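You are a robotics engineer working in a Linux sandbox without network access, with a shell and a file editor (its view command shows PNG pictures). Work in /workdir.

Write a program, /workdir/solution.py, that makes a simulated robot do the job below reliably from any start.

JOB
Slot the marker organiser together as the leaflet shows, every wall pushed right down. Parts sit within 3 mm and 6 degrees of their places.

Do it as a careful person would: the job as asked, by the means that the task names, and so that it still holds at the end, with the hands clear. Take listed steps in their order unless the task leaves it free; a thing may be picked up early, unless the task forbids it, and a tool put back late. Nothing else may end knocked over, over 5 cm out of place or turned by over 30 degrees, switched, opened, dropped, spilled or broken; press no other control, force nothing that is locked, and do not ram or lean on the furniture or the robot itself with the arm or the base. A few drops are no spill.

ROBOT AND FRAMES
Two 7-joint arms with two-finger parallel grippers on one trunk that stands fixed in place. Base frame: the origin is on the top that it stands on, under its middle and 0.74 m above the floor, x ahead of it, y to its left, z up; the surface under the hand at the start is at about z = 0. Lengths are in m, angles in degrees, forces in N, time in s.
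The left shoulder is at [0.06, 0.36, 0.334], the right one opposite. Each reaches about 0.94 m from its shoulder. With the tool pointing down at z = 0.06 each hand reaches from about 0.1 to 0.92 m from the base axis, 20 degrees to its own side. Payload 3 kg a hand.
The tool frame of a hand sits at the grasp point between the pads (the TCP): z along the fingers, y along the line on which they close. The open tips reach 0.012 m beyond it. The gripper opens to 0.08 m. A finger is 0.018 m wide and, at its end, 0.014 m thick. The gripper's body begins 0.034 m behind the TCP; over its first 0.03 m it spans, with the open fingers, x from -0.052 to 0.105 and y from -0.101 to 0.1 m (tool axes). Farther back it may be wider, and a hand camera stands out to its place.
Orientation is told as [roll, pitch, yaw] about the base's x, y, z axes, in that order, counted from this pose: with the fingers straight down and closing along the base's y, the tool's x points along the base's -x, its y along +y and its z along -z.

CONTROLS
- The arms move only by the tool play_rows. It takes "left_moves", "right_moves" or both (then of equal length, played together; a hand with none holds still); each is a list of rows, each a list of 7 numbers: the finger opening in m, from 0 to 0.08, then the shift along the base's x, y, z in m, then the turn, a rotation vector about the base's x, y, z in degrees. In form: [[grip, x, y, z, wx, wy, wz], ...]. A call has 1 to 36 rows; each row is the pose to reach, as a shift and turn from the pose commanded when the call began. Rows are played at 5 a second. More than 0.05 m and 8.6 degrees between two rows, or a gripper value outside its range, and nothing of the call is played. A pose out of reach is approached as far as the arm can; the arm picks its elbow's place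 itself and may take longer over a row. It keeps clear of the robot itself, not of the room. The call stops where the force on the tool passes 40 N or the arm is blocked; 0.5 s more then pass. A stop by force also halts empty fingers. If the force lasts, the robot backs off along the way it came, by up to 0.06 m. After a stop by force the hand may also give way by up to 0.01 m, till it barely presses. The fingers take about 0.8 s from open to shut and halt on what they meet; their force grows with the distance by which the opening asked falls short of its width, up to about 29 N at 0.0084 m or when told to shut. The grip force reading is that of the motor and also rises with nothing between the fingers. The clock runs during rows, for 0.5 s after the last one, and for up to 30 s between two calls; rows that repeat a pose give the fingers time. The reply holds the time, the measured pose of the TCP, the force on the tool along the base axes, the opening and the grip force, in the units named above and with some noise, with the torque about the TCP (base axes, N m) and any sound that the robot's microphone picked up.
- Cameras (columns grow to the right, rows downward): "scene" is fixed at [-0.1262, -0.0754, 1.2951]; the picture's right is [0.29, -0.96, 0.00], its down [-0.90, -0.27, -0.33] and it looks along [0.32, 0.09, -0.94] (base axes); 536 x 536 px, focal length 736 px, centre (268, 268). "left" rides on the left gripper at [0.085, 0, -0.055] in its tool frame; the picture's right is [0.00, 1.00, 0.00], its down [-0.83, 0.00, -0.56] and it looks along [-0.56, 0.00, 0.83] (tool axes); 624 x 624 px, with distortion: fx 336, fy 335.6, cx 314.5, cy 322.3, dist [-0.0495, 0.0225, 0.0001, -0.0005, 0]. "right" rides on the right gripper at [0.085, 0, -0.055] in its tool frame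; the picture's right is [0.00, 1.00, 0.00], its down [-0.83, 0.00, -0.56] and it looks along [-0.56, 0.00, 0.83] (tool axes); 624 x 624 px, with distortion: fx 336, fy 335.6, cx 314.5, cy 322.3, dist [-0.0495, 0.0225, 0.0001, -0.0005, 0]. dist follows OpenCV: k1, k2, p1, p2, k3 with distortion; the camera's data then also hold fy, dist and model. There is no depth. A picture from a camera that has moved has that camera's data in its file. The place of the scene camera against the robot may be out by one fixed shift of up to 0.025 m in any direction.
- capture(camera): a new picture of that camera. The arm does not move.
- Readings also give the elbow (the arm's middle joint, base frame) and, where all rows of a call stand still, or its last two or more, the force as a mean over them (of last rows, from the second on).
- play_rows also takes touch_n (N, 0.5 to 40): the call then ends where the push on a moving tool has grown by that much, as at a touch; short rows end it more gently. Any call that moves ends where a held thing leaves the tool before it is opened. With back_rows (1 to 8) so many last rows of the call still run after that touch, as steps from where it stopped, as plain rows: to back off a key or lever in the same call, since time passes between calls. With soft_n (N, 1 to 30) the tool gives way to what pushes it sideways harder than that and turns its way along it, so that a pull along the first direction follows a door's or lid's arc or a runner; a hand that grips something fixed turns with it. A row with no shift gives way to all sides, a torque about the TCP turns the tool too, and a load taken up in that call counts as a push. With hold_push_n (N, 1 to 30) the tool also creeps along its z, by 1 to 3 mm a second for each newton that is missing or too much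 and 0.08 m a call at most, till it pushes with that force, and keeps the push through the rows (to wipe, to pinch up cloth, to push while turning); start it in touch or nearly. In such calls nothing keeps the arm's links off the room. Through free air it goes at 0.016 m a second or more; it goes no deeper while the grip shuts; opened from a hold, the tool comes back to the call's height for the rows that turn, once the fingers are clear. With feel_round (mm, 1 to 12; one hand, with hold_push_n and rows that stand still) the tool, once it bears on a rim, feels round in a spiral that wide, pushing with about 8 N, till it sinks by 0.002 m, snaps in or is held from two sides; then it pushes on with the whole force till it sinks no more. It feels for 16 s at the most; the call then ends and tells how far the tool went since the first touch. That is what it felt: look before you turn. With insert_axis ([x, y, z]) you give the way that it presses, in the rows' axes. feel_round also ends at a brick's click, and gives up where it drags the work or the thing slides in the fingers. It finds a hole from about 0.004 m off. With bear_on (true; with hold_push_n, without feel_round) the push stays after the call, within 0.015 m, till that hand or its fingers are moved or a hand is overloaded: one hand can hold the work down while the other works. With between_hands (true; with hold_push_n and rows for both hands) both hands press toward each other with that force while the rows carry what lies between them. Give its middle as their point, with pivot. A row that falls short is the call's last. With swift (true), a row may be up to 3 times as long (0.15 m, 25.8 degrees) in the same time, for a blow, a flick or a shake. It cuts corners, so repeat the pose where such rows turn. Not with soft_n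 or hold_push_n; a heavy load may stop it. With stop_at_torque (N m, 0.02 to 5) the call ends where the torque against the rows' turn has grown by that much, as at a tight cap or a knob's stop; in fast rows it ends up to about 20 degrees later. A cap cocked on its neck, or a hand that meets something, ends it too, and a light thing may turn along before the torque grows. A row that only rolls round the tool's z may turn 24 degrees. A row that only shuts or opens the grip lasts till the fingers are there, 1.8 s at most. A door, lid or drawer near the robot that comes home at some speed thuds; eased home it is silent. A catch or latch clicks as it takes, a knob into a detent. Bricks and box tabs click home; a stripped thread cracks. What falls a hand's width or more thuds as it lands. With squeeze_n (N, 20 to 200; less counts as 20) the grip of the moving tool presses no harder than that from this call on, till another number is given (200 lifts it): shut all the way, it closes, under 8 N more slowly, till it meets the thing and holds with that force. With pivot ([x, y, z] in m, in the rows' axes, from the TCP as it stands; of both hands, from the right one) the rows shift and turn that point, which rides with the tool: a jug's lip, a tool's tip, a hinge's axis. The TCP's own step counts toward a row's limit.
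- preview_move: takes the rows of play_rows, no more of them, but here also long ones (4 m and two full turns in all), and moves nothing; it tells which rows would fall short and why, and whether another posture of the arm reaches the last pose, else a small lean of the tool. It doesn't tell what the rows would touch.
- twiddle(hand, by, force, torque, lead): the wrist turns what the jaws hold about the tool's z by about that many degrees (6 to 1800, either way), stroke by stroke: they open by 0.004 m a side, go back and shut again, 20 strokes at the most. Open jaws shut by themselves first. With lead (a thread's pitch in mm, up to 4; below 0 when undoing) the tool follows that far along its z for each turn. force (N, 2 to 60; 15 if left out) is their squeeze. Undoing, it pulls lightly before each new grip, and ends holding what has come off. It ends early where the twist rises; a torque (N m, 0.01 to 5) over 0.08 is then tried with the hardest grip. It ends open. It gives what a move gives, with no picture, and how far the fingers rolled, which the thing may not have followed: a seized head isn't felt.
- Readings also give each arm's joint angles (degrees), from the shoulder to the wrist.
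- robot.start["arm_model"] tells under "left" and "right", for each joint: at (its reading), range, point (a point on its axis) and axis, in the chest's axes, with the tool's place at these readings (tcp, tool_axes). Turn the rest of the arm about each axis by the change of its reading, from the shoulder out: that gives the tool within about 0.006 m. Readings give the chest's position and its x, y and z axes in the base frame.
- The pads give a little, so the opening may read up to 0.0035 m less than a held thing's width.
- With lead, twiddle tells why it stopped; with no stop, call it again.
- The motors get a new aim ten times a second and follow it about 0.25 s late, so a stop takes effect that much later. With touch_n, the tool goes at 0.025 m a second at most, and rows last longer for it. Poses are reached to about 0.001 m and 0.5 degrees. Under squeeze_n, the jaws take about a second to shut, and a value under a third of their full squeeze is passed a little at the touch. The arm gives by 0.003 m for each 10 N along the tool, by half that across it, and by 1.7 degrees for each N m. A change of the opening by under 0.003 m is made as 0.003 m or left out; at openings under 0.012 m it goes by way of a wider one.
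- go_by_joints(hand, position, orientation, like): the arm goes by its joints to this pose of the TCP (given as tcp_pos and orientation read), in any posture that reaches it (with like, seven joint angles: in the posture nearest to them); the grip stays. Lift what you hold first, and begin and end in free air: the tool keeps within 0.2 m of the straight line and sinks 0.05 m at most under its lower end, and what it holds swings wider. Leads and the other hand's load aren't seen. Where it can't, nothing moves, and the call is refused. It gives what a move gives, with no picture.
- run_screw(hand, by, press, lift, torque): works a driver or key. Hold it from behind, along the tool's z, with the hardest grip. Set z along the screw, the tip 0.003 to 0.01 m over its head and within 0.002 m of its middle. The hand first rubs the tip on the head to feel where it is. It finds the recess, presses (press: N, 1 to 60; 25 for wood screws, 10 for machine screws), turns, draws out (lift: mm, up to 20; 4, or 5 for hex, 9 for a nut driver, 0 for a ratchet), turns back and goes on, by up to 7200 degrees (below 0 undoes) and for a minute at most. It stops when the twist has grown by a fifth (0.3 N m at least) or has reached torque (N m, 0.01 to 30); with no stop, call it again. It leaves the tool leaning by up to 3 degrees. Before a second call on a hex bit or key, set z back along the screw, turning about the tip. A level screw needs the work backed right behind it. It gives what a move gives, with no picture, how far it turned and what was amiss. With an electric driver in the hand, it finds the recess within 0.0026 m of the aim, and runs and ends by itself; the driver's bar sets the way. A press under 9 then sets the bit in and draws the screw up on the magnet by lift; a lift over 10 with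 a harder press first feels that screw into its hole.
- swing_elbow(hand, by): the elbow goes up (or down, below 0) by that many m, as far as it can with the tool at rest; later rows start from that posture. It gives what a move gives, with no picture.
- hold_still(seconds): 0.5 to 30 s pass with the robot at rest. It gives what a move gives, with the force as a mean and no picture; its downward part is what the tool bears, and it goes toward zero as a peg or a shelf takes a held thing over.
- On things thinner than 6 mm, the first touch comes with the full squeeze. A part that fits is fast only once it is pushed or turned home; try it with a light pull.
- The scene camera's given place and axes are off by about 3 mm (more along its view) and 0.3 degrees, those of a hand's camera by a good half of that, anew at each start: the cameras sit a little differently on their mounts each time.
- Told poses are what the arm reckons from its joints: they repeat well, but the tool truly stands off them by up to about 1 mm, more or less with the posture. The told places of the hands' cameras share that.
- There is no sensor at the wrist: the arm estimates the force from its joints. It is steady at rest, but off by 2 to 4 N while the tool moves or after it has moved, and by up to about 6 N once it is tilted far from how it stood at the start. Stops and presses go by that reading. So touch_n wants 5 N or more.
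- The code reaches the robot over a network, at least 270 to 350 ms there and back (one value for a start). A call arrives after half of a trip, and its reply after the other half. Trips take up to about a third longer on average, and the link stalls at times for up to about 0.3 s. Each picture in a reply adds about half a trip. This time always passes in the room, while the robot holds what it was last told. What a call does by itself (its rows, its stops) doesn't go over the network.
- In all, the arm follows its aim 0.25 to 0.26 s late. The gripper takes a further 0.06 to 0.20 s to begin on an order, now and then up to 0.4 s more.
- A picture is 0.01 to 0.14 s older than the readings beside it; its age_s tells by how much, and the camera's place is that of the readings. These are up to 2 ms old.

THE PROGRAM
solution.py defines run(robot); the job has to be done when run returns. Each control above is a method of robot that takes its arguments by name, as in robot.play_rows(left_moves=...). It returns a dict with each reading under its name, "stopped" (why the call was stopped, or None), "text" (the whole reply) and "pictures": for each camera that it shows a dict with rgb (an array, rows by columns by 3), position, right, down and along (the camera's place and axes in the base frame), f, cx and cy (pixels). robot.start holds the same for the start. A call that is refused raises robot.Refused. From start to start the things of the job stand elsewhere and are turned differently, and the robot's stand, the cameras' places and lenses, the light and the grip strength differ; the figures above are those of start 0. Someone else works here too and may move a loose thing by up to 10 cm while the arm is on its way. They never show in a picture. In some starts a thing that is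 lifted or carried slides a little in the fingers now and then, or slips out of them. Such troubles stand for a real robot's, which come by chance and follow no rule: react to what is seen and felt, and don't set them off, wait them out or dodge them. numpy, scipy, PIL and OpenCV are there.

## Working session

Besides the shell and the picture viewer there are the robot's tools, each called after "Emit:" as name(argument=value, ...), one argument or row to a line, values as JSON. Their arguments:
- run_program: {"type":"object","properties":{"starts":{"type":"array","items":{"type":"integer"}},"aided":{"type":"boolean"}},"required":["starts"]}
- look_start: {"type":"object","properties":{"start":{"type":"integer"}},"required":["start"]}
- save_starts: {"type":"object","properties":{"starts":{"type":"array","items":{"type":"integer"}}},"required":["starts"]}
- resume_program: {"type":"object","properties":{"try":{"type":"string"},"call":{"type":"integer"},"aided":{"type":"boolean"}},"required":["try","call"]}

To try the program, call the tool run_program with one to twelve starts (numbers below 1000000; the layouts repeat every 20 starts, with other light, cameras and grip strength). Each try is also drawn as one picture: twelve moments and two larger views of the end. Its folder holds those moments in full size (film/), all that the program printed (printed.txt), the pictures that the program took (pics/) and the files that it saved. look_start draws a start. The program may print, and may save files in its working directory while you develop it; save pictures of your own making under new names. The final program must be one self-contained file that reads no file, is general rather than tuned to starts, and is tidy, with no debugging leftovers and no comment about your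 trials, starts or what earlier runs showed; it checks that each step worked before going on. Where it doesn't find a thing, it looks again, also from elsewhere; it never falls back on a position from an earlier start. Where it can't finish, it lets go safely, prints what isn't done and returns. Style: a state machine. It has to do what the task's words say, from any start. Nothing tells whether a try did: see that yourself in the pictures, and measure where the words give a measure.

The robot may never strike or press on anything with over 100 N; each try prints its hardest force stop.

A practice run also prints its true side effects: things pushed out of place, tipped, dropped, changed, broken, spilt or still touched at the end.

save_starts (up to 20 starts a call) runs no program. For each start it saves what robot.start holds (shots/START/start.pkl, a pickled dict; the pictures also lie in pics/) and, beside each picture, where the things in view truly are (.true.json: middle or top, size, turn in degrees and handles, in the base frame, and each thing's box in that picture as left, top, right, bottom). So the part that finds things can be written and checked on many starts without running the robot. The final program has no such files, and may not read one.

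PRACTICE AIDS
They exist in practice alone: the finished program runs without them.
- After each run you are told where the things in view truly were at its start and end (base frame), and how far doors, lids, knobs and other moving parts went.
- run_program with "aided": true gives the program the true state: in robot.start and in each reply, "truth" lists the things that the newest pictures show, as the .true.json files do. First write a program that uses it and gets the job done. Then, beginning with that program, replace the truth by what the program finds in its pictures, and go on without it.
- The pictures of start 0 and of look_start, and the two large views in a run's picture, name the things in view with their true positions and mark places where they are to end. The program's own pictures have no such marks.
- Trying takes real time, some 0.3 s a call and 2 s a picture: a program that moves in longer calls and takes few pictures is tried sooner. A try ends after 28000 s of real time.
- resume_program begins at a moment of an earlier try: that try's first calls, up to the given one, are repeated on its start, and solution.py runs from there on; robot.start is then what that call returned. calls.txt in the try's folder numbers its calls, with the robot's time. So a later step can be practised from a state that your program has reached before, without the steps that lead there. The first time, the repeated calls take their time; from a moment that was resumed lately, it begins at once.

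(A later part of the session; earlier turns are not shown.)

```bash
cd /workdir; wc -l src/*; cat src/h_plan.py
```

```text
  137 src/a_geo.py
   50 src/b_kit.py
  221 src/c_vis.py
  252 src/d_arm.py
  134 src/e_world.py
  334 src/f_find.py
  190 src/g_crew.py
  156 src/h_plan.py
  445 src/i_job.py
 1919 total


# ---------------------------------------------------------------- choosing hands and grasps

Plan = collections.namedtuple("Plan", "hand wall grasp")
Meeting = collections.namedtuple("Meeting", "pose grasp")


class Planner:
    """Works out which hand takes a wall, and how, so that it can be brought to its seat."""

    def __init__(self, crew):
        self.crew, self.bench = crew, crew.bench

    def tool_at(self, wall, hold, height):
        """Where the tool is when a wall, held in a given way, is at a height over its seat."""
        return self.bench.base.pose @ frame(Z * height) @ wall.seat @ hold

    def needs_helper(self, wall):
        return wall.is_cross and not self.bench.braced

    def can_take(self, hand, wall, grasp, gap, besides=()):
        poses = [backed(wall.pose @ grasp.pose, way) for way in (0, 0.003, 0.02, 0.045, APPROACH)]
        points, without = hand_points(grasp.opening), [wall] * is_across(grasp.pose)
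        if is_across(grasp.pose) and not self.crew.has_room(points, [poses.pop(0)], 0.3 * MM, without):
            return False
        return (poses[0][2, 2] < 0.1 and hand.strain(poses[0]) < 1 and hand.strain(poses[-1]) < 1
                and self.crew.has_room(points, poses, gap, without, besides))

    def can_insert(self, hand, wall, hold, gap):
        poses = [self.tool_at(wall, hold, height) for height in (0, 0.02, 0.11)]
        return (not is_across(hold) and poses[0][2, 2] < -0.68 and max(map(hand.strain, poses)) < 1
                and self.crew.has_room(hand_points(SLACK_GRIP), poses, gap, [wall])
                and (not self.needs_helper(wall) or self.steadying_grasp(hand.other, wall, hold) is not None))

    def inserting_grasps(self, hand, wall):
        """Grasps with which a hand can insert a wall, the best first."""
        grasps = sorted(top_grasps(wall), key=lambda grasp: grasp.cost)
        for gap in (TIGHT, SCANT):
            yield from (grasp for grasp in grasps if self.can_insert(hand, wall, grasp.pose, gap))

    def steadying_grasp(self, helper, wall, hold):
        """A grasp on the rear wall's end, on the helper's side and clear of the hand that holds a cross wall."""
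        rear = self.bench.long_walls[0]
        worker = [solid for height in (0, 0.07) for solid in hand_solids(self.tool_at(wall, hold, height), 0.004)]
        return next((grasp for grasp in end_grasps(rear) if (rear.pose @ grasp.pose)[1, 2] * helper.outward < 0
                     and self.can_take(helper, rear, grasp, TIGHT, worker)), None)

    def meeting(self, giver, wall, hold, grasps):
        """Where and with which of the grasps the other hand can take a wall over, or None."""
        taker, place = giver.other, carry(self.bench.base.pose, (0.06, 0, 0.24))
        giving = [solid for opening in (0.004, 0.08) for solid in hand_solids(hold, opening)]
        for grasp in grasps:
            way = [backed(grasp.pose, distance) for distance in (0, 0.03, 0.06, 0.1)]
            if all(clearance(carry(pose, hand_points(grasp.opening)), giving, floor=-1) > 6 * MM for pose in way):
                holds = [hold, grasp.pose][::int(giver.outward)]
                for pose in meeting_poses(holds, place):
                    if all(hand.strain(pose @ tool) < 0.9 and self.crew.has_room(hand_points(0.08), [pose @ tool], 0.015, [wall])
                           for hand, tool in ((giver, hold), (taker, grasp.pose), (taker, way[-1]))):
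                        return Meeting(pose, grasp)
        return None

    def previewed(self, hand, wall, grasp, onward):
        """Whether the robot itself expects to reach a grasp and the poses that follow it."""
        pose = wall.pose @ grasp.pose
        over = backed(pose, APPROACH)
        return hand.reaches(*self.crew.overpass(hand, over), over, pose, *onward)

    def pressing(self, wall):
        """The easiest plan to press a wall down, or None."""
        options = [(hand, grasp, self.tool_at(wall, grasp.pose, 0))
                   for hand in self.crew.hands for grasp in press_grasps(wall)]
        for hand, grasp, pose in sorted(options, key=lambda option: option[0].strain(option[2])):
            over = shifted(pose, Z * APPROACH)
            if (self.crew.has_room(hand_points(grasp.opening), [shifted(pose, Z * 6 * MM), over], SCANT, [wall])
                    and hand.reaches(*self.crew.overpass(hand, over), over, pose)):
                return Plan(hand, wall, grasp)
        return None

    def resting(self, wall, pose):
        """Where a wall comes to lie flat, on the rails or on the mat, when it is slid to a pose; or None."""
        bench, middle, normal = self.bench, wall.points.mean(0), pose[:3, 1]
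        flat = nudge(np.r_[0, 0, 0, shortest_turn(normal, Z * np.sign(normal[2]))]) @ pose @ frame(middle)
        for level, supports in ((MAT + RAIL_HEIGHT, bench.rails), (MAT, [bench.board])):
            flat[:3, 3] = *carry(pose, middle)[:2], (level + 2) * MM
            points = carry(flat, wall.points - middle)
            borne = np.min([thing.shape.distance(carry(inv(thing.pose), points)) for thing in supports], 0) < 3.5 * MM
            if borne.any() and clearance(points, bench.solids(wall, *supports)) > 2 * MM:
                hull = cv2.convexHull(np.float32(points[borne, :2] / MM))
                if cv2.pointPolygonTest(hull, tuple(flat[:2, 3] / MM), True) > 8:
                    return flat @ frame(-middle)
        return pose if abs(normal[2]) > 0.96 and pose[2, 3] < 0.03 and clearance(
            carry(pose, wall.points), bench.solids(wall, bench.board, *bench.rails)) > 2 * MM else None

    def slides(self, wall):
        """The shifts that bring a lying wall to where it can be taken, the shortest first."""
        bench, start = self.bench, wall.pose
        points = carry(start, wall.points)
        solids = bench.solids(wall, bench.board, *bench.rails * bool(points[:, 2].max() > (MAT + RAIL_HEIGHT) * MM))
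        room = min(clearance(points, solids), 0) - 1 * MM
        ways = [(bench.board.pose @ frame(yaw=angle))[:3, 0] for angle in range(0, 360, 45)]
        for distance in np.arange(5, 120, 5) * MM:
            ways = [way for way in ways if all(clearance(points + way * (distance - part), solids) > room
                                               for part in (0, 1.7 * MM, 3.3 * MM))]
            for way in ways:
                wall.put(self.resting(wall, shifted(start, way * distance)))
                useful = wall.local is not None and self.best([wall], edge_grasps, [TIGHT])
                wall.put(start)
                if useful:
                    yield way * distance

    def dragging(self, wall):
        """A plan and a shift to slide a lying wall to where it can be taken, or None."""
        for shift in self.slides(wall):
            for grasp, hand in itertools.product(drag_grasps(wall), self.crew.hands):
                way = [shifted(wall.pose @ grasp.pose, part) for part in np.linspace(0, shift, 5)]
                if (max(map(hand.strain, way)) < 1 and self.crew.has_room(hand_points(grasp.opening), way, SCANT, [wall])
                        and self.can_take(hand, wall, grasp._replace(pose=backed(grasp.pose, 2 * MM)), SCANT)
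                        and self.previewed(hand, wall, grasp, way[-1:])):
                    return Plan(hand, wall, grasp), shift
        return None

    def options(self, walls, grasps):
        """Each hand, wall and grasp, with each way round that the wall may go in; the most promising first."""
        options = []
        for wall, hand in itertools.product(walls, self.crew.hands):
            for grasp, way in itertools.product(grasps(wall), wall.ways_round if wall.host is None else [np.eye(4)]):
                pose, seated = wall.pose @ grasp.pose, self.tool_at(wall, way @ grasp.pose, 0)
                if pose[2, 2] < -0.3 and hand.strain(pose) < 1:
                    cost = (grasp.cost + 2 * np.linalg.norm(pose[:2, 3] - seated[:2, 3]) + 2 * (1 + pose[2, 2])
                            + max(hand.strain(pose), hand.strain(seated), 0.7) - 0.1 * pose[:3, 0] @ seated[:3, 0])
                    options.append((cost, hand, wall, grasp, way))
        return [option[1:] for option in sorted(options, key=lambda option: option[0])]

    def best(self, walls, grasps, gaps=(TIGHT, SCANT)):
        """The best plan to take one of the walls, or None. A wall changes hands only if it has to."""
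        options = self.options(walls, grasps)
        can_take = functools.cache(lambda i, gap: self.can_take(*options[i][:3], gap))
        taking_over = functools.cache(lambda hand, wall: list(self.inserting_grasps(hand, wall)))
        for direct, gap in itertools.product((True, False), gaps):
            patience = 10 if direct else 30
            for i, (hand, wall, grasp, way) in enumerate(options):
                hold = squared(way @ grasp.pose)
                if not (patience and can_take(i, gap) and (self.can_insert(hand, wall, hold, gap) if direct else not wall.is_in)):
                    continue
                patience -= 1
                if direct:
                    onward = [self.tool_at(wall, hold, height) for height in (0.12, 0)]
                elif meeting := self.meeting(hand, wall, hold, taking_over(hand.other, wall)):
                    onward = [meeting.pose @ hold]
                else:
                    continue
                if self.previewed(hand, wall, grasp, [shifted(wall.pose @ grasp.pose, Z * 0.12), *onward]):
                    wall.local = wall.local @ way
                    return Plan(hand, wall, grasp._replace(pose=way @ grasp.pose))
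        return None
```

```bash
cd /workdir; cat src/i_job.py
```

```text
# ---------------------------------------------------------------- the job

PATIENCE = 8  # troubles with one wall before the job is given up


class Job:
    """The state machine. Each state is a method that gives the next state; any trouble leads to recover."""

    def __init__(self, robot):
        self.bench = Bench()
        self.crew = Crew(robot, self.bench)
        self.planner = Planner(self.crew)
        self.plan = self.shift = self.focus = self.way_back = None
        self.tries = collections.Counter()

    def run(self):
        state = self.survey
        while state:
            try:
                state = state()
            except Exception as trouble:
                print(f"{state.__name__}: {trouble}")
                state = None if state == self.finish else self.recover

    def is_high(self, wall):
        return wall.end_heights(self.bench.base).max() > SEATED

    def is_engaged(self, wall):
        return wall.end_heights(self.bench.base).mean() < wall.catch - 3.5 * MM

    def is_leaning(self, wall, limit=2.4 * MM):
        """Whether its top edge is off by more than a limit."""
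        return abs(wall.lean(self.bench.base)) * wall.height(0) > limit

    def mending(self):
        """The state that presses down a high wall or takes hold of one that is askew, with its plan made; or None."""
        for wall in sorted(self.bench.built[1:], key=lambda wall: (not self.is_leaning(wall, 4 * MM), not self.is_high(wall))):
            caught = not self.is_engaged(wall) and self.tries["press", wall] > self.tries["grip", wall]
            if (caught or self.is_leaning(wall, 4 * MM if self.is_high(wall) else 2.4 * MM)) and self.tries["grip", wall] < 3:
                self.tries["grip", wall] += 1
                if plan := self.planner.best([wall], top_grasps):
                    self.plan = plan
                    return self.pick
            if self.is_high(wall) and self.tries["press", wall] < 4:
                self.tries["press", wall] += 1
                if plan := self.planner.pressing(wall):
                    self.plan = plan
                    return self.press
        return None

    def meeting(self):
        """Where and how the other hand can take the held wall over, or None."""
        hand, wall, _ = self.plan
        return self.planner.meeting(hand, wall, inv(wall.local), self.planner.inserting_grasps(hand.other, wall))

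    def watch(self):
        """Have the other hand's camera look along the wall's place."""
        hand, wall, _ = self.plan
        middle = carry(self.bench.base.pose @ wall.seat, Z * (0.07 if wall.is_cross else 0.03))
        self.crew.watch(hand.other, middle, *((80, 25) if wall.is_cross else (65, 35)))

    def observe(self):
        hand = self.plan.hand
        measure(self.bench, [hand.look(), hand.other.look()], self.crew.load(hand))

    def verify(self, walls, views):
        """Measure the base and what is in it, and make sure that certain walls are among that."""
        measure(self.bench, views, doubtful=walls)
        for wall in walls:
            share, count = support([wall], views, self.bench.things)
            if share < 0.7 * BORNE_OUT and count > 60:
                raise Trouble(f"the {wall.name} is not in its place")

    def tool_at(self, height, back=0.0):
        """Where the tool has to be for the held wall to be at a height over its seat, and so far back from it."""
        pose = self.planner.tool_at(self.plan.wall, inv(self.plan.wall.local), height)
        return shifted(pose, self.bench.base.pose[:3, 0] * back)

    def grip(self, hand, wall, grasp):
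        """Move in from the approach, shut the fingers and check that they hold the wall."""
        pose = wall.pose @ grasp.pose
        hand.go(backed(pose, 0.03), step=0.02)
        if is_across(grasp.pose):
            hand.play(hand.path([backed(pose, -1.5 * MM)], 0.01), touch_n=6)
            if not hand.near(pose):
                raise Trouble(f"the fingers do not get down beside the {wall.name}")
        else:
            hand.go(pose, step=0.02, touch_n=12)
        hand.set_grip(0)
        width = wall.height(grasp.pose[0, 3]) if is_across(grasp.pose) else 4 * MM
        if not max(2 * MM, width - 8 * MM) < hand.opening < grasp.opening - 1.5 * MM:
            raise Trouble(f"the fingers did not close on the {wall.name}")
        wall.put(wall.pose, hand)
        wall.local = clamped(wall.local)[0]
        self.plan = Plan(hand, wall, grasp)
        hand.tare()

    def survey(self):
        """Find the board, the base and the walls, and how the cameras sit on the hands."""
        crew, bench, again = self.crew, self.bench, self.tries["trouble", 0]
        overviews = []
        for hand in crew.hands:
            hand.go(raised(hand.pose, 0.38), hand.rest, free=True)
        for hand in crew.hands:
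            place = 0.38 + 0.02 * again, 0.05 + (0.14 - 0.04 * again) * hand.outward, 0.38 + 0.03 * again
            hand.go(tool_pose(place, 0, (0, 25)), free=True)
            overviews.append(hand.look())
            hand.go(hand.rest, free=True)
        board = find_board(overviews)
        if board is None:
            raise Trouble("the board is not to be seen")
        bench.set_board(*board)
        for hand, view in zip(crew.hands, overviews):
            hand.tint = hand.tint * colour_cast(view, bench.board)
        views = [View(view.picture, hand.mount, hand.tint) for hand, view in zip(crew.hands, overviews)]
        if not find_base(bench, views):
            raise Trouble("the base is not to be seen")
        for hand in crew.hands:
            side, far_end = 90 * hand.outward, carry(bench.board.pose, (-0.02, -0.2 * hand.outward, 0.03))
            views += crew.tour(hand, carry(bench.base.pose, Z * 0.02),
                               [(180, 75, 0.24), (-side, 70, 0.24), (0, 65, 0.24), (side, 70, 0.24)])
            views += crew.tour(hand, far_end, [(side, 80, 0.33), (180, 75, 0.33)])
            crew.park(hand)
        calibrate(bench, views)
        find_walls(bench, views, bench.long_walls + bench.cross_walls, upright=True)
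        calibrate(bench, views)
        bench.add_racks()
        self.focus = bench.base.pose[:3, 3]
        return self.choose if len(bench.walls) == len(GROOVES) + len(SLOTS) else self.look_again

    def choose(self):
        """Seat a wall that is not home yet, or else plan the leaflet's next step."""
        bench = self.bench
        for hand in sorted(self.crew.hands, key=lambda hand: hand.opening):
            self.crew.park(hand)
        if state := self.mending():
            return state
        if not bench.due():
            return self.inspect
        walls = [wall for wall in bench.due() if wall.local is not None]
        fallen = [wall for wall in walls if wall.pose[2, 2] < 0.98]
        self.plan = (self.planner.best(fallen, lambda wall: top_grasps(wall) + rim_grasps(wall) + edge_grasps(wall))
                     or self.planner.best([wall for wall in walls if wall not in fallen], top_grasps))
        if self.plan:
            return self.pick
        for wall in fallen:
            if wall.pose[2, 2] < 0.7 and self.tries["drag", wall] < 5 and (dragging := self.planner.dragging(wall)):
                self.plan, self.shift = dragging
                return self.drag
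        raise Trouble(f"there is no way to take the {bench.due()[0].name}")

    def approach(self):
        """Bring the hand over its grasp, and look at the wall from there."""
        hand, wall, grasp = self.plan
        bench = self.bench
        self.focus, hand.grip = carry(wall.pose, wall.points.mean(0)), grasp.opening
        self.crew.travel(hand, backed(wall.pose @ grasp.pose, APPROACH))
        view = hand.look()
        if wall.is_in:
            measure(bench, [view])
        else:
            search(wall, outlines([wall], [view], bench.things, 12), spread((2, 1, 0.3), (1, 0.2, 0.3)))
            refine([wall], [view], bench.things, {wall: (wall.local, spread((1, 1, 0.3), (0.5, 0.2, 0.5)))})
            if support([wall], [view], bench.things)[0] < BORNE_OUT:
                raise Trouble(f"the {wall.name} is not where it was")
        wall.taken_from = wall.pose

    def drag(self):
        """Slide a fallen wall under two fingertips to where the fingers can get round it."""
        hand, wall, grasp = self.plan
        self.tries["drag", wall] += 1
        self.approach()
        pose = wall.pose @ grasp.pose
        hand.go(backed(pose, 0.01), step=0.02, touch_n=12)
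        hand.play(hand.path([backed(pose, -5 * MM)], 0.005), touch_n=6)
        hand.play([hand.pose] * 3 + hand.path([shifted(hand.pose, self.shift)], 0.005), hold_push_n=10)
        hand.play(hand.path([backed(hand.pose, APPROACH)], 0.02))
        wall.put(self.planner.resting(wall, shifted(wall.pose, self.shift)))
        self.focus = self.focus + self.shift
        return self.look_again

    def pick(self):
        """Take hold of a wall, either to bring it to its place or to set it right where it is."""
        hand, wall, grasp = self.plan
        in_base = wall.is_in
        self.approach()
        self.grip(hand, wall, grasp)
        if not in_base:
            return self.bring
        if wall.is_cross:
            return self.lap
        self.watch()
        self.observe()
        return self.seat

    def hand_over(self):
        """Hold the wall out for the other hand to take by its top edge."""
        giver, wall, held_by = self.plan
        taker, meeting = giver.other, self.meeting()
        if meeting is None:
            raise Trouble(f"the other hand cannot take the {wall.name}")
        self.crew.travel(giver, meeting.pose @ inv(wall.local))
        views, taker.grip = [giver.look()], meeting.grasp.opening
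        measure_held(self.bench, views, wall)
        for distance in (0.14, 0.08):
            self.crew.travel(taker, backed(wall.pose @ meeting.grasp.pose, distance))
            views.append(taker.look())
            measure_held(self.bench, views, wall)
        self.grip(taker, wall, meeting.grasp)
        giver.set_grip(held_by.opening)
        giver.go(backed(giver.pose, 0.1), step=0.02)
        self.crew.park(giver)
        return self.bring

    def bring(self):
        """Carry the wall over its place, see that the base is still there, and come down near it."""
        hand, wall, _ = self.plan
        hold = inv(wall.local)
        if not self.planner.can_insert(hand, wall, hold, SCANT):
            if self.meeting():
                return self.hand_over
            if is_across(hold) or hold[2, 2] > -0.6:
                return self.put_back
        top = max(thing.local[2, 3] * (thing.host is not None) + thing.shape.high[2] for thing in self.bench.built)
        self.crew.travel(hand, self.tool_at(top - wall.seat[2, 3] + 0.025))
        self.focus = self.bench.base.pose[:3, 3]
        measure(self.bench, [hand.look()])
        if not wall.is_cross:
            hand.go(self.tool_at(wall.entry + 0.025), step=0.02)
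        return self.insert

    def put_back(self):
        """Set down a wall that cannot be brought to its place as it is held."""
        hand, wall, _ = self.plan
        self.crew.set_down(hand)
        self.focus = wall.pose[:3, 3]
        raise Trouble(f"the {wall.name} has to be taken anew")

    def insert(self):
        """Line the wall up over its groove or slots, under both cameras."""
        hand, wall, _ = self.plan
        self.watch()
        self.observe()
        hand.go(self.tool_at(wall.entry + 12 * MM), self.tool_at(wall.entry + 6 * MM), step=0.02)
        hand.tare()
        self.observe()
        return self.enter if wall.is_cross else self.seat

    def seat(self):
        """Feel for the groove, and push a long wall into it."""
        hand, wall, _ = self.plan
        for _ in range(3):
            if self.is_engaged(wall):
                break
            hand.play([self.tool_at(wall.entry + 2.5 * MM)] * 2)
            hand.lower(self.tool_at(0), wall.entry - 5 * MM, 15, wiggle=True)
            hand.lower(self.tool_at(0), -4 * MM, 18)
            hand.ease()
            self.observe()
        return self.straighten

    def straighten(self):
        """Set a long wall upright in its groove."""
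        hand, wall, _ = self.plan
        for _ in range(2):
            if self.is_engaged(wall) and self.is_leaning(wall, 1.5 * MM):
                hand.play([self.tool_at(max(wall.end_heights(self.bench.base).mean(), 0))] * 2)
                hand.lower(self.tool_at(0), -3 * MM, 10)
                hand.ease()
                self.observe()
        if not self.bench.adopt(wall):
            raise Trouble(f"the {wall.name} does not go into its groove")
        return self.let_go

    def enter(self):
        """Start a cross wall down the slot of the rear wall."""
        hand, wall, _ = self.plan
        hand.go(self.tool_at(wall.entry + 2.5 * MM))
        if hand.lower(self.tool_at(0), wall.entry - 17 * MM, 18) > wall.entry - 13 * MM:
            hand.ease()
            raise Trouble("the cross wall does not enter its slot")
        return self.steady if self.planner.needs_helper(wall) else self.thread

    def steady(self):
        """Keep the rear wall upright between the other hand's fingers, for the push tips it forward."""
        hand, wall, _ = self.plan
        helper, rear = hand.other, self.bench.long_walls[0]
        hand.ease()
        if grasp := self.planner.steadying_grasp(helper, wall, inv(wall.local)):
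            pose = self.bench.base.pose @ frame(X * 0.7 * MM) @ rear.seat @ grasp.pose
            away = shifted(backed(pose, 0.1), Z * 0.03)
            way = [helper.pose, raised(away, helper.pose[2, 3]), away, backed(pose, 0.03)]
            helper.grip = grasp.opening
            helper.go(*way[1:3])
            helper.go(way[3], pose, step=0.02)
            helper.set_grip(6 * MM)
            self.way_back = way[::-1]
        return self.thread

    def thread(self):
        """Pass the cross wall down the slots, and shift the grip to its middle before the front ones drag on it."""
        hand, wall, _ = self.plan
        hand.lower(self.tool_at(0), 2 * LAP, 18)
        hand.ease()
        wall.put(wall.pose, self.bench.base)
        grasp = next((grasp for grasp in self.planner.inserting_grasps(hand, wall)
                      if (wall.pose @ grasp.pose)[:3, 0] @ hand.pose[:3, 0] > 0.7), None)
        if grasp is None:
            return self.let_go
        hand.set_grip(grasp.opening)
        self.grip(hand, wall, grasp)
        return self.lap

    def lap(self):
        """Push the cross wall's own slots over the long walls. Once caught, it is tried further back and forward."""
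        hand, wall, _ = self.plan
        caught = wall.end_heights(self.bench.base).mean() < LAP + 5 * MM
        for step in (1, 2, 3, -1, -2, -3, 0) if caught else (0,):
            goal = self.tool_at(0, back=step * 2.5 * MM)
            if step:
                hand.play([raised(goal, hand.pose[2, 3])] * 2)
            hand.lower(goal, LAP + 2 * MM, 18)
            height = hand.lower(goal, LAP - 7 * MM, 18, wiggle=True)
            if height < LAP - 5 * MM:
                height = hand.lower(goal, -4 * MM, 18)
            hand.ease()
            if height < LAP - 5 * MM:
                break
        wall.host, wall.local = self.bench.base, frame(Z * max(height, 0)) @ wall.seat
        return self.let_go

    def let_go(self):
        """Take the hands off, and see how the wall stands."""
        hand, wall, _ = self.plan
        helper, way, self.way_back = hand.other, self.way_back, None
        hand.set_grip(SLACK_GRIP)
        hand.go(backed(hand.pose, APPROACH), step=0.02)
        if way:
            helper.set_grip(0.03)
            helper.go(*way[:2], step=0.02)
            helper.grip = 0.08
            helper.go(*way[2:])
        elif helper.near(helper.rest, 0.03, 10):
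            self.watch()
        self.verify([wall], [hand.look(), helper.look()])
        return self.choose

    def press(self):
        """Push a wall right down with two fingertips on its top edge."""
        hand, wall, grasp = self.plan
        base = self.bench.base
        self.focus, hand.grip = base.pose[:3, 3], grasp.opening
        self.crew.travel(hand, self.planner.tool_at(wall, grasp.pose, wall.end_heights(base).max() + 0.05))
        self.watch()
        self.observe()
        if not self.is_high(wall):
            return self.choose
        goal = self.planner.tool_at(wall, grasp.pose, 0)
        hand.go(shifted(goal, Z * (wall.end_heights(base).max() + 3 * MM)), step=0.02, touch_n=12)
        hand.tare()
        height = hand.lower(goal, -6 * MM, 22 + 2 * self.tries["press", wall], wiggle=True)
        wall.local = frame(Z * max(height, 0)) @ wall.seat @ frame(roll=wall.lean(base) / DEG)
        hand.ease()
        hand.go(shifted(hand.pose, Z * 0.05), step=0.02)
        self.verify([wall], [hand.look(), hand.other.look()])
        return self.choose

    def recover(self):
        """Get the hands clear after any trouble, keeping only a wall that is still held in free air."""
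        crew, bench = self.crew, self.bench
        step, self.way_back = len(bench.built) - 1, None
        self.tries["trouble", step] += 1
        if self.tries["trouble", step] > PATIENCE + 1:
            return self.finish
        if self.focus is None:
            return self.survey
        for hand in sorted(crew.hands, key=lambda hand: crew.load(hand) is not None):
            wall = crew.load(hand)
            if wall:
                self.focus = carry(wall.pose, wall.points.mean(0))
                if hand.is_empty():
                    wall.put(None)
                elif wall.end_heights(bench.base).mean() > 0.7 * wall.entry or not bench.adopt(wall):
                    if not crew.has_room(carry(wall.local, wall.points), [hand.pose], 0.015, [wall]):
                        hand.go(shifted(hand.pose, Z * 0.03), step=0.01)
                    continue
            crew.withdraw(hand)
        return self.finish if self.tries["trouble", step] > PATIENCE else self.look_again

    def look_again(self):
        """Look round the place of the trouble, and then all over the board, till everything is found."""
        crew, bench = self.crew, self.bench
        free = [hand for hand in crew.hands if not crew.load(hand)]
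        places = [np.r_[self.focus[:2], 0.04]] + [carry(bench.board.pose, (0, y, 0.04)) for y in (0, 0.22, -0.22)]
        views, turn = [hand.look() for hand in crew.hands if hand not in free], 15 * sum(self.tries.values())
        for hand in free:
            crew.park(hand)
        for place in places:
            for hand in free:
                side = 90 * hand.outward
                sights = [(side - 40, 55, 0.32), (side + 40, 55, 0.32)]
                if len(free) > 1:
                    sights += [(180 + turn % 40 - 20, 75, 0.3), (side, 85, 0.3)]
                views += crew.tour(hand, place, sights)
                crew.park(hand)
            if take_stock(bench, views):
                break
        while any(bench.adopt(wall) for wall in bench.due() if wall in bench.loose):
            pass
        if len(free) > 1:
            return self.choose
        self.tries["held", self.plan.wall] += 1
        return self.bring if self.tries["held", self.plan.wall] % 3 else self.put_back

    def inspect(self):
        """Check the finished organiser from both sides and from above."""
        crew, bench, views = self.crew, self.bench, []
        for hand in crew.hands:
            side = 90 * hand.outward
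            views += crew.tour(hand, carry(bench.base.pose, Z * 0.06),
                               [(side, 60, 0.26), (0.7 * side, 35, 0.28), (1.7 * side, 65, 0.26)])
            crew.park(hand)
        self.verify(bench.built[1:], views)
        return self.mending() or self.finish

    def finish(self):
        """Put back anything still held, say what is not done and move both hands clear."""
        crew, bench = self.crew, self.bench
        for wall in bench.long_walls + bench.cross_walls:
            if not wall.is_in:
                print(f"Not done: the {wall.name} is not in the base.")
            elif self.is_high(wall) or self.is_leaning(wall, 5 * MM):
                print(f"Not done: the {wall.name} is not right down and upright.")
        for hand in crew.hands:
            with contextlib.suppress(Trouble, crew.robot.Refused):
                if crew.load(hand) and not hand.is_empty():
                    crew.set_down(hand)
                crew.withdraw(hand)
                crew.park(hand)


def run(robot):
    Job(robot).run()
```

```bash
cd /workdir; cat src/d_arm.py src/g_crew.py
```

```text
# ---------------------------------------------------------------- moving

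DOWN = np.diag([-1.0, 1, -1, 1])
CAMERA = np.array([0.085, 0, -0.055])
FLANGE = np.array([0, 0, -0.207])
UPPER_ARM, FOREARM, FOREARM_KINK, WRIST_OFFSET = 0.327, 0.393, 12 * DEG, 0.088
REST_JOINTS = [-3, -27, 0, 108, 0, 98, -108]
GIVE = 0.3 * MM  # how far the arm gives along the tool, for each newton


class Trouble(Exception):
    """A step did not work out."""


def wrapped(angle):
    return (angle + 180) % 360 - 180


def tool_pose(position, yaw, lean=(0, 0)):
    """A tool pose from its yaw and from its lean, a rotation vector about x and y in degrees."""
    return nudge(np.r_[position, np.array(lean) * DEG, 0]) @ frame(yaw=yaw) @ DOWN


def shortest_turn(start, end):
    axis = np.cross(start, end)
    return unit(axis) * np.arctan2(np.linalg.norm(axis), start @ end)


def coordinates(pose):
    """Position, lean and yaw of a tool pose."""
    lean = shortest_turn(-Z, pose[:3, 2])
    upright = nudge(np.r_[0, 0, 0, -lean]) @ pose @ DOWN
    return np.r_[pose[:3, 3], lean[:2] / DEG, np.arctan2(upright[1, 0], upright[0, 0]) / DEG]


def from_coordinates(stop):
    return tool_pose(stop[:3], stop[5], stop[3:5])


def shifted(pose, shift):
    return frame(shift) @ pose


def raised(pose, level):
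    return shifted(pose, Z * max(0, level - pose[2, 3]))


def backed(pose, distance):
    return pose @ frame(-Z * distance)


def viewpoint(target, azimuth, elevation, distance, aside=18, spin=0):
    """The tool pose whose camera sees a target from a given side, clear of the fingers."""
    outward = frame(pitch=-elevation, yaw=azimuth)[:3, 0]
    pose = tool_pose((0, 0, 0), azimuth + 180 + spin)
    gaze = pose[:3, :3] @ [-np.sin(aside * DEG), 0, np.cos(aside * DEG)]
    pose = nudge(np.r_[0, 0, 0, shortest_turn(gaze, -outward)]) @ pose
    return shifted(pose, target + distance * outward - pose[:3, :3] @ CAMERA)


FINGER, BODY = finger_solids(), body_solids()
FINGER_SKIN = np.vstack([solid.skin(3.5 * MM) for solid in FINGER])
BODY_SKIN = np.vstack([solid.skin(pitch * MM) for solid, pitch in zip(BODY, (7, 9, 9, 20))])


def finger_poses(opening):
    return [frame((0, opening / 2, 0)), frame((0, -opening / 2, 0), yaw=180)]


def hand_solids(pose, opening):
    return [(pose, solid) for solid in BODY] + [(pose @ side, solid) for side in finger_poses(opening)
                                                for solid in FINGER]


@functools.lru_cache
def hand_points(opening):
    return np.vstack([BODY_SKIN] + [carry(side, FINGER_SKIN) for side in finger_poses(opening)])


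class Hand:
    """One arm with its gripper and camera."""

    def __init__(self, rig, side):
        self.rig, self.side, self.other = rig, side, None
        model = rig.robot.start["arm_model"][side]
        self.shoulder = np.add(model["point"][0], rig.robot.start["chest position"])
        self.outward = np.sign(self.shoulder[1])
        self.rest = tool_pose((0.45, 0.42 * self.outward, 0.58), -100 * self.outward)
        self.roll_middle = np.mean(model["range"][-1])
        self.mount, self.tint = Thing("mount", np.eye(4)), DAYLIGHT
        self.grip, self.calm = min(self.opening, 0.08), np.zeros(3)

    def reading(self, name):
        return self.rig.readings[f"{self.side}_{name}"]

    @property
    def pose(self):
        return frame(self.reading("tcp_pos"), *self.reading("orientation")) @ DOWN

    @property
    def opening(self):
        return self.reading("gripper_width")

    @property
    def force(self):
        return self.reading("force") - self.calm

    def tare(self):
        """Note what the force reads while nothing pushes."""
        self.calm = np.array(self.reading("force"))

    def wrist_state(self, pose):
        """With the elbow up: the wrist's distance from the shoulder, its bend, and its roll from mid-range."""
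        z, flange = pose[:3, 2], carry(pose, FLANGE) - self.shoulder
        offset = ahead = unit(flange - z * (flange @ z))
        for _ in range(4):
            wrist = flange - WRIST_OFFSET * offset
            reach = np.linalg.norm(wrist)
            dip = np.arccos(min((reach ** 2 + FOREARM ** 2 - UPPER_ARM ** 2) / (2 * reach * FOREARM), 1)) + FOREARM_KINK
            forearm = unit(wrist) * np.cos(dip) - unit(Z * reach ** 2 - wrist * wrist[2]) * np.sin(dip)
            aligned = forearm @ z
            offset = unit(offset + unit(forearm - z * aligned + 0.3 * ahead * max(aligned, 0) ** 8))
        roll = -self.outward * np.arctan2(offset @ pose[:3, 1], -offset @ pose[:3, 0]) / DEG
        return reach, np.arccos(np.clip(aligned, -1, 1)) / DEG, wrapped(roll - self.roll_middle)

    def strain(self, pose):
        """How awkward a pose is for the arm. Below 1 it is within easy reach."""
        reach, bend, roll = self.wrist_state(pose)
        return max(abs(reach - 0.4625) / 0.2275, bend / 170, abs(roll) / 152)

    def route(self, poses):
        """Coordinates from here through the poses, with each yaw on the side that the wrist can roll to."""
        def overturn(end):
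            rolls = [self.wrist_state(from_coordinates(stop))[2] for stop in np.linspace(stops[-1], end, 8)]
            return max(np.abs(np.unwrap(rolls, period=360)).max(), 162)

        stops = [coordinates(self.pose)]
        for pose in poses:
            stop = coordinates(pose)
            turn = wrapped(stop[5] - stops[-1][5])
            ends = [np.r_[stop[:5], stops[-1][5] + change] for change in (turn, turn - 360 * np.sign(turn))]
            stops.append(min(ends, key=overturn) if abs(turn) > 30 else ends[0])
        return stops

    def path(self, poses, step=0.04, turn=8.0):
        """Tool poses about one step apart, from here through the poses, bowed out where they pass the shoulder."""
        stops, path = self.route(poses), []
        for start, end in zip(stops, stops[1:]):
            change = end - start
            angle = np.linalg.norm(change[3:5]) + abs(change[5])
            count = max(1, int(np.ceil(max(np.linalg.norm(change[:3]) / step, angle / turn))))
            nearest = min(0.32, *(np.linalg.norm(stop[:2] - self.shoulder[:2]) for stop in (start, end)))
            for stop in np.linspace(start, end, count + 1)[1:]:
                arm = stop[:2] - self.shoulder[:2]
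                stop[:2] += unit(arm) * np.clip(nearest - np.linalg.norm(arm), 0, 0.06)
                path.append(from_coordinates(stop))
        return path

    def rows(self, origin, path):
        turns = Rotation.from_matrix([pose[:3, :3] @ origin[:3, :3].T for pose in path]).as_rotvec(degrees=True)
        return {f"{self.side}_moves": [[float(self.grip), *map(float, pose[:3, 3] - origin[:3, 3]), *map(float, turn)]
                                       for pose, turn in zip(path, turns)]}

    def play(self, path, free=False, **options):
        """Play a path that starts at the measured pose. Gives the reason if it was stopped.

        In free air it is played in pieces, and the elbow is kept up in between."""
        origin = self.pose
        for piece in np.array_split(path, -(-len(path) // (12 if free else 36))):
            self.rig.readings = self.rig.robot.play_rows(**self.rows(origin, piece), **options)
            origin, stopped = piece[-1], self.rig.readings["stopped"]
            if stopped or not self.near(origin, 0.02, 8):
                break
            if free:
                self.raise_elbow()
        return stopped

    def raise_elbow(self):
        """Undo the elbow's drift to the side, where the room's walls may be."""
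        sideways = unit(np.cross(Z, carry(self.pose, FLANGE) - self.shoulder))
        if abs((self.reading("elbow") - self.shoulder) @ sideways) > 0.05:
            self.rig.readings = self.rig.robot.swing_elbow(hand=self.side, by=0.2)

    def near(self, pose, distance=5 * MM, angle=3):
        miss = between(self.pose, pose)
        return np.linalg.norm(miss[:3]) < distance and np.linalg.norm(miss[3:]) < angle * DEG

    def go(self, *poses, step=0.04, **options):
        """Move through the poses, and make sure that the hand arrived."""
        stopped = self.play(self.path(poses, step), **options)
        if not stopped and not self.near(poses[-1]) and self.near(poses[-1], 0.02, 8):
            stopped = self.play(self.path(poses[-1:], step), **options)
        if stopped or not self.near(poses[-1]):
            raise Trouble(stopped or f"the {self.side} hand fell short")

    def untwist(self):
        """At rest, take up the usual posture again."""
        if np.abs(np.subtract(self.reading("joint angles"), REST_JOINTS)).max() > 40:
            self.rig.readings = self.rig.robot.go_by_joints(
                hand=self.side, position=self.reading("tcp_pos"), orientation=self.reading("orientation"),
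                like=REST_JOINTS)

        self.grip = opening
        self.play([self.pose])

    def is_empty(self):
        """Whether the fingers, given time to close, have nothing between them."""
        self.rig.readings = self.rig.robot.hold_still(seconds=1.5)
        return self.opening < 2 * MM

    def reaches(self, *poses):
        preview = self.rig.robot.preview_move(**self.rows(self.pose, self.path(poses, 0.2, 40)))
        return "every row is in reach" in preview["text"]

    def lower(self, goal, stop, limit, wiggle=False):
        """Go straight down to a height over a goal, pushing with no more than a limit in N. Gives the height reached.

        The hand gives way to a push from the side. It wiggles if told to, and wherever it sticks."""
        trim, most = np.zeros(6), spread((2, 2, 0), 0.7)
        stuck, height = 0, self.pose[2, 3] - goal[2, 3]
        for _ in range(40):
            if height < stop + 1 * MM or stuck > 1:
                break
            pose, force = self.pose, self.force
            error = np.r_[goal[:3, 3] - pose[:3, 3] + (force - force.clip(-4, 4)) * GIVE,
                          Rotation.from_matrix((goal @ inv(pose))[:3, :3]).as_rotvec()]
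            step = np.clip(trim + 0.6 * error, -most, most) - trim
            trim += step
            pose = frame(pose[:3, 3]) @ nudge(step) @ frame(-pose[:3, 3]) @ pose
            drop = np.clip((limit - force[2]) * GIVE, 0, min(height - stop, 4.5 * MM))
            sways = [np.zeros(3)] * 2
            if wiggle or stuck:
                sways = [unit(pose[:3, axis] * [1, 1, 0]) * side * 1.2 * MM for axis in (1, 0) for side in (1, 1, -1, -1, 0)]
            stopped = self.play([shifted(pose, sway - Z * drop * (i + 1) / len(sways)) for i, sway in enumerate(sways)])
            if stopped:
                raise Trouble(stopped)
            before, height = height, self.pose[2, 3] - goal[2, 3]
            stuck = stuck + 1 if self.force[2] > limit - 4 and before - height < 0.7 * MM else 0
        return height

    def ease(self):
        """Stop pushing down."""
        if self.force[2] > 5:
            self.play([shifted(self.pose, Z * self.force[2] * 1.2 * GIVE)])

    def look(self):
        view = View(self.rig.robot.capture(camera=self.side)["pictures"][self.side], self.mount, self.tint)
        view.screens = [solid for hand in self.rig.hands for solid in hand_solids(hand.pose, hand.opening)]
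        return view


# ---------------------------------------------------------------- getting about

Grasp = collections.namedtuple("Grasp", "pose opening cost")
APPROACH, SLACK_GRIP = 0.07, 0.014
TIGHT, SCANT = 2.5 * MM, 0.5 * MM


def face_grasp(x, z, side, depth, slant, flip, skew=0):
    """The tool's pose in a wall's frame, with the pads on its faces over the edge at (x, z)."""
    return frame((x, 0, z), pitch=side) @ frame(-Z * depth, roll=skew, pitch=slant) @ tool_pose((0, 0, 0), flip)


def top_grasps(wall):
    """Grasps over the top edge, best over where the wall meets resistance: its middle, or at first its tall end."""
    places = (0, 18, -18, 54, -54, 78, -78)
    if wall.is_cross:
        places = (0,) if wall.is_in else (40, 0, -40)
    return [Grasp(face_grasp(x * MM, wall.height(x * MM), 0, depth * MM, slant, flip), SLACK_GRIP,
                  abs(x - places[0]) / 30 + abs(slant) / 15 + (11 - depth) / 8)
            for x, depth, slant, flip in itertools.product(places, (11, 7, 4, 2), range(-44, 45, 11), (0, 180))]


def rim_grasps(wall):
    """Grasps all round the rim of a wall that has fallen, also with the pads askew to its faces."""
    end, lean = wall.shape.high[0], np.sign(wall.pose[2, 1])
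    rim = [(x, z, side) for x in (0, 0.045, -0.045, end - 0.007, 0.007 - end) for z, side in ((wall.height(x), 0), (0, 180))]
    rim += [(x, wall.height(x) * share, 90 * np.sign(x)) for x in (end, -end) for share in (0.25, 0.5, 0.75)]
    return [Grasp(face_grasp(x, z, side, depth * MM, slant, flip, -skew * lean), 0.018 + skew * 0.3 * MM,
                  1 + abs(x) / 0.05 + abs(slant) / 30 + (8 - depth) / 6 + (skew / 12) ** 2)
            for (x, z, side), depth, slant, flip, skew
            in itertools.product(rim, (8, 2), (0, 25, -25, 50, -50), (0, 180), (0, 12, 24, 34))]


def edge_grasps(wall):
    """Grasps across a lying wall from its foot to its top edge, also askew with one finger deeper than the other."""
    up, grasps = np.sign(wall.pose[2, 1]), []
    places = (0, -40, -10, 10) if wall.is_cross else (54, -54, 18, -18)
    for x, beyond, flip, skew in itertools.product(places, (5, 2, -0.7), (0, 180), (0, 6, -6, 12, -12)):
        height = wall.height(x * MM)
        across = Z * np.copysign(height / 2, skew)
        edge = frame((x * MM, 0, height / 2), pitch=-wall.slope / 2 / DEG) @ frame(-across)
        middle = edge @ frame(roll=skew * up) @ frame(across + Y * up * (10 - beyond) * MM)
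        if height < 0.078:
            grasps.append(Grasp(middle @ frame(roll=-90 * up) @ tool_pose((0, 0, 0), flip), min(height + 0.012, 0.08),
                                3 + (5 - beyond) / 5 + abs(skew) / 12))
    return grasps


def drag_grasps(wall):
    """Poses with the tips of the fingers on a lying wall, best upright, near its middle and level with each other."""
    normal, grasps = wall.pose[:3, 1] * np.sign(wall.pose[2, 1]), []
    yaw = np.arctan2(wall.pose[1, 0], wall.pose[0, 0]) / DEG
    for x, share, turn, slant in itertools.product((0, 20, -20, 45, -45), (0.4, 0.25, 0.6), (90, -90, 0, 180), (0, 20, -20)):
        pose = frame(carry(wall.pose, (x * MM, 0, wall.height(x * MM) * share)), pitch=slant, yaw=yaw + turn) @ DOWN
        tips = normal @ pose[:3, :3]
        rise = (2 * MM + np.abs(tips[:2]) @ (9 * MM, 21 * MM)) / -tips[2]
        grasps.append(Grasp(inv(wall.pose) @ backed(pose, rise + 12 * MM), SLACK_GRIP,
                            abs(x) / 20 + 5 * abs(share - 0.4) + abs(slant) / 20 + rise / (4 * MM)))
    return sorted(grasps, key=lambda grasp: grasp.cost)


def end_grasps(wall):
    """Grasps over the upper part of either end, with the camera on top."""
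    return [Grasp(face_grasp(end * wall.shape.high[0], wall.height(0) - 14 * MM, 90 * end, 2 * MM, -slant * end,
                             90 - 90 * end), 0.03, slant / 15)
            for slant, end in itertools.product((5, 15, 25), (1, -1))]


def press_grasps(wall):
    """Poses with the tips of the open fingers on the top edge, one to either side of its middle."""
    edge = frame(Z * wall.height(0), pitch=-wall.slope / DEG)
    return [Grasp(edge @ tool_pose(Z * 12 * MM, yaw), 0.07 if wall.is_cross else 0.08, 0) for yaw in (90, -90)]


def is_across(hold):
    """Whether a hold is by a wall's edges rather than by its faces."""
    return bool(abs(hold[1, 1]) < 0.7)


def squared(hold):
    """A hold as it is once the fingers have shut."""
    return inv(clamped(inv(hold))[0])


def meeting_poses(holds, place):
    """Poses of a wall at a place, in which a left and a right hand that hold it each lean to their own side."""
    across = unit(carry(holds[0], FLANGE) - carry(holds[1], FLANGE))
    down = sum(hold[:3, 2] - 0.2 * hold[:3, 0] for hold in holds)
    up = unit(across * (down @ across) - down)
    pose = np.eye(4)
    pose[:3, :3] = [np.cross(across, up), across, up]
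    pose = pose @ frame(-(holds[0][:3, 3] + holds[1][:3, 3]) / 2)
    return [frame(place, pitch=pitch, yaw=yaw) @ pose for pitch in (0, -25, 25) for yaw in (0, 20, -20)]


class Crew:
    """Both hands, moving clear of what is on the bench."""

    def __init__(self, robot, bench):
        self.robot, self.bench, self.readings = robot, bench, robot.start
        self.hands = left, right = Hand(self, "left"), Hand(self, "right")
        left.other, right.other = right, left

    def load(self, hand):
        return next((wall for wall in self.bench.walls if wall.host is hand), None)

    def points(self, hand, opening):
        load = self.load(hand)
        return np.vstack([hand_points(opening)] + ([carry(load.local, load.points)] if load else []))

    def has_room(self, points, poses, gap, without=(), besides=()):
        """Whether points that ride on a tool keep a gap from the bench, the robot's feet and further solids."""
        solids = self.bench.solids(*without) + list(besides)
        posts = [((0, 0), 0.07)] + [(hand.shoulder[:2], 0.094) for hand in self.hands]
        for pose in poses:
            placed = carry(pose, points)
            if clearance(placed, solids) < gap or any(
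                    np.linalg.norm(placed[:, :2] - post, axis=1).min() < radius + gap for post, radius in posts):
                return False
        return True

    def can_look_from(self, hand, pose):
        return hand.strain(pose) < 0.97 and self.has_room(hand_points(0.08), [pose], 0.02, (),
                                                          hand_solids(hand.other.pose, hand.other.opening))

    def overpass(self, hand, goal):
        """The lowest way across, from over the hand to over a goal, that keeps well clear."""
        load = self.load(hand)
        points, solids, gap = self.points(hand, hand.grip), self.bench.solids(load), 0.018 if load else 0.035
        for level in min(hand.pose[2, 3], goal[2, 3]) + np.arange(0, 0.3, 0.02):
            way = [raised(hand.pose, level), raised(goal, level)]
            across = hand.path(way, 0.02)[len(hand.path(way[:1], 0.02)) - 1:]
            if all(clearance(carry(pose, points), solids, gap) >= gap for pose in across):
                break
        return way

    def travel(self, hand, goal):
        hand.go(*self.overpass(hand, goal), goal, step=0.02 if self.load(hand) else 0.04, free=True)

    def withdraw(self, hand):
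        """Back an empty hand out from among things, the way it went in."""
        if not self.has_room(hand_points(hand.grip), [hand.pose], 0.015):
            if hand.grip < SLACK_GRIP:
                hand.set_grip(max(SLACK_GRIP, min(hand.opening + 0.008, 0.08)))
            hand.play(hand.path([backed(hand.pose, APPROACH)], 0.02))

    def set_down(self, hand):
        """Put a held wall back where it came from, or else on a free part of the board."""
        wall = self.load(hand)
        points = carry(wall.pose, wall.points)
        foot = np.r_[points.mean(0)[:2], points[:, 2].min() - (MAT + 3) * MM]
        options = [(wall.taken_from @ inv(wall.local), hand_points(SLACK_GRIP))]
        options += [(shifted(hand.pose, carry(self.bench.board.pose, (x, y, 0)) - foot), self.points(hand, SLACK_GRIP))
                    for x in (0, 0.09, -0.09) for y in np.linspace(-0.24, 0.24, 13)]
        for pose, riders in options:
            if hand.strain(pose) < 1 and self.has_room(riders, [pose], SCANT, [wall]):
                hand.go(*self.overpass(hand, pose), shifted(pose, Z * 0.03), step=0.02, free=True)
                hand.play(hand.path([shifted(pose, -Z * 3 * MM)], 0.01), touch_n=6)
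                wall.put(wall.pose)
                return self.withdraw(hand)
        raise Trouble(f"there is no room to set the {wall.name} down")

    def park(self, hand):
        if not hand.near(hand.rest, 0.03, 10):
            self.travel(hand, hand.rest)
        hand.untwist()

    def tour(self, hand, target, sights):
        """Pictures of a target from those of the sights (azimuth, elevation, distance) that a hand can get to."""
        views = []
        for sight in sights:
            poses = (viewpoint(target, *sight, spin=spin) for spin in (0, 25, -25))
            pose = next((pose for pose in poses if self.can_look_from(hand, pose)), None)
            if pose is not None:
                hand.grip = 0.08
                hand.play(hand.path([*self.overpass(hand, pose), pose]), free=True)
                views.append(hand.look())
        return views

    def watch(self, hand, target, azimuth, elevation):
        """Bring a hand's camera to where it sees a target from the hand's own side."""
        hand.grip = 0.08
        for turn, rise, distance in sorted(itertools.product((0, -10, 10, -20, -30), (0, 10, 20), (0.3, 0.34)),
                                           key=lambda change: abs(change[0]) + change[1] + 300 * change[2]):
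            pose = viewpoint(target, (azimuth + turn) * hand.outward, elevation + rise, distance, 25)
            if self.can_look_from(hand, pose) and hand.reaches(*self.overpass(hand, pose), pose):
                return self.travel(hand, pose)
        raise Trouble(f"the {hand.side} hand has nowhere to watch from")
```

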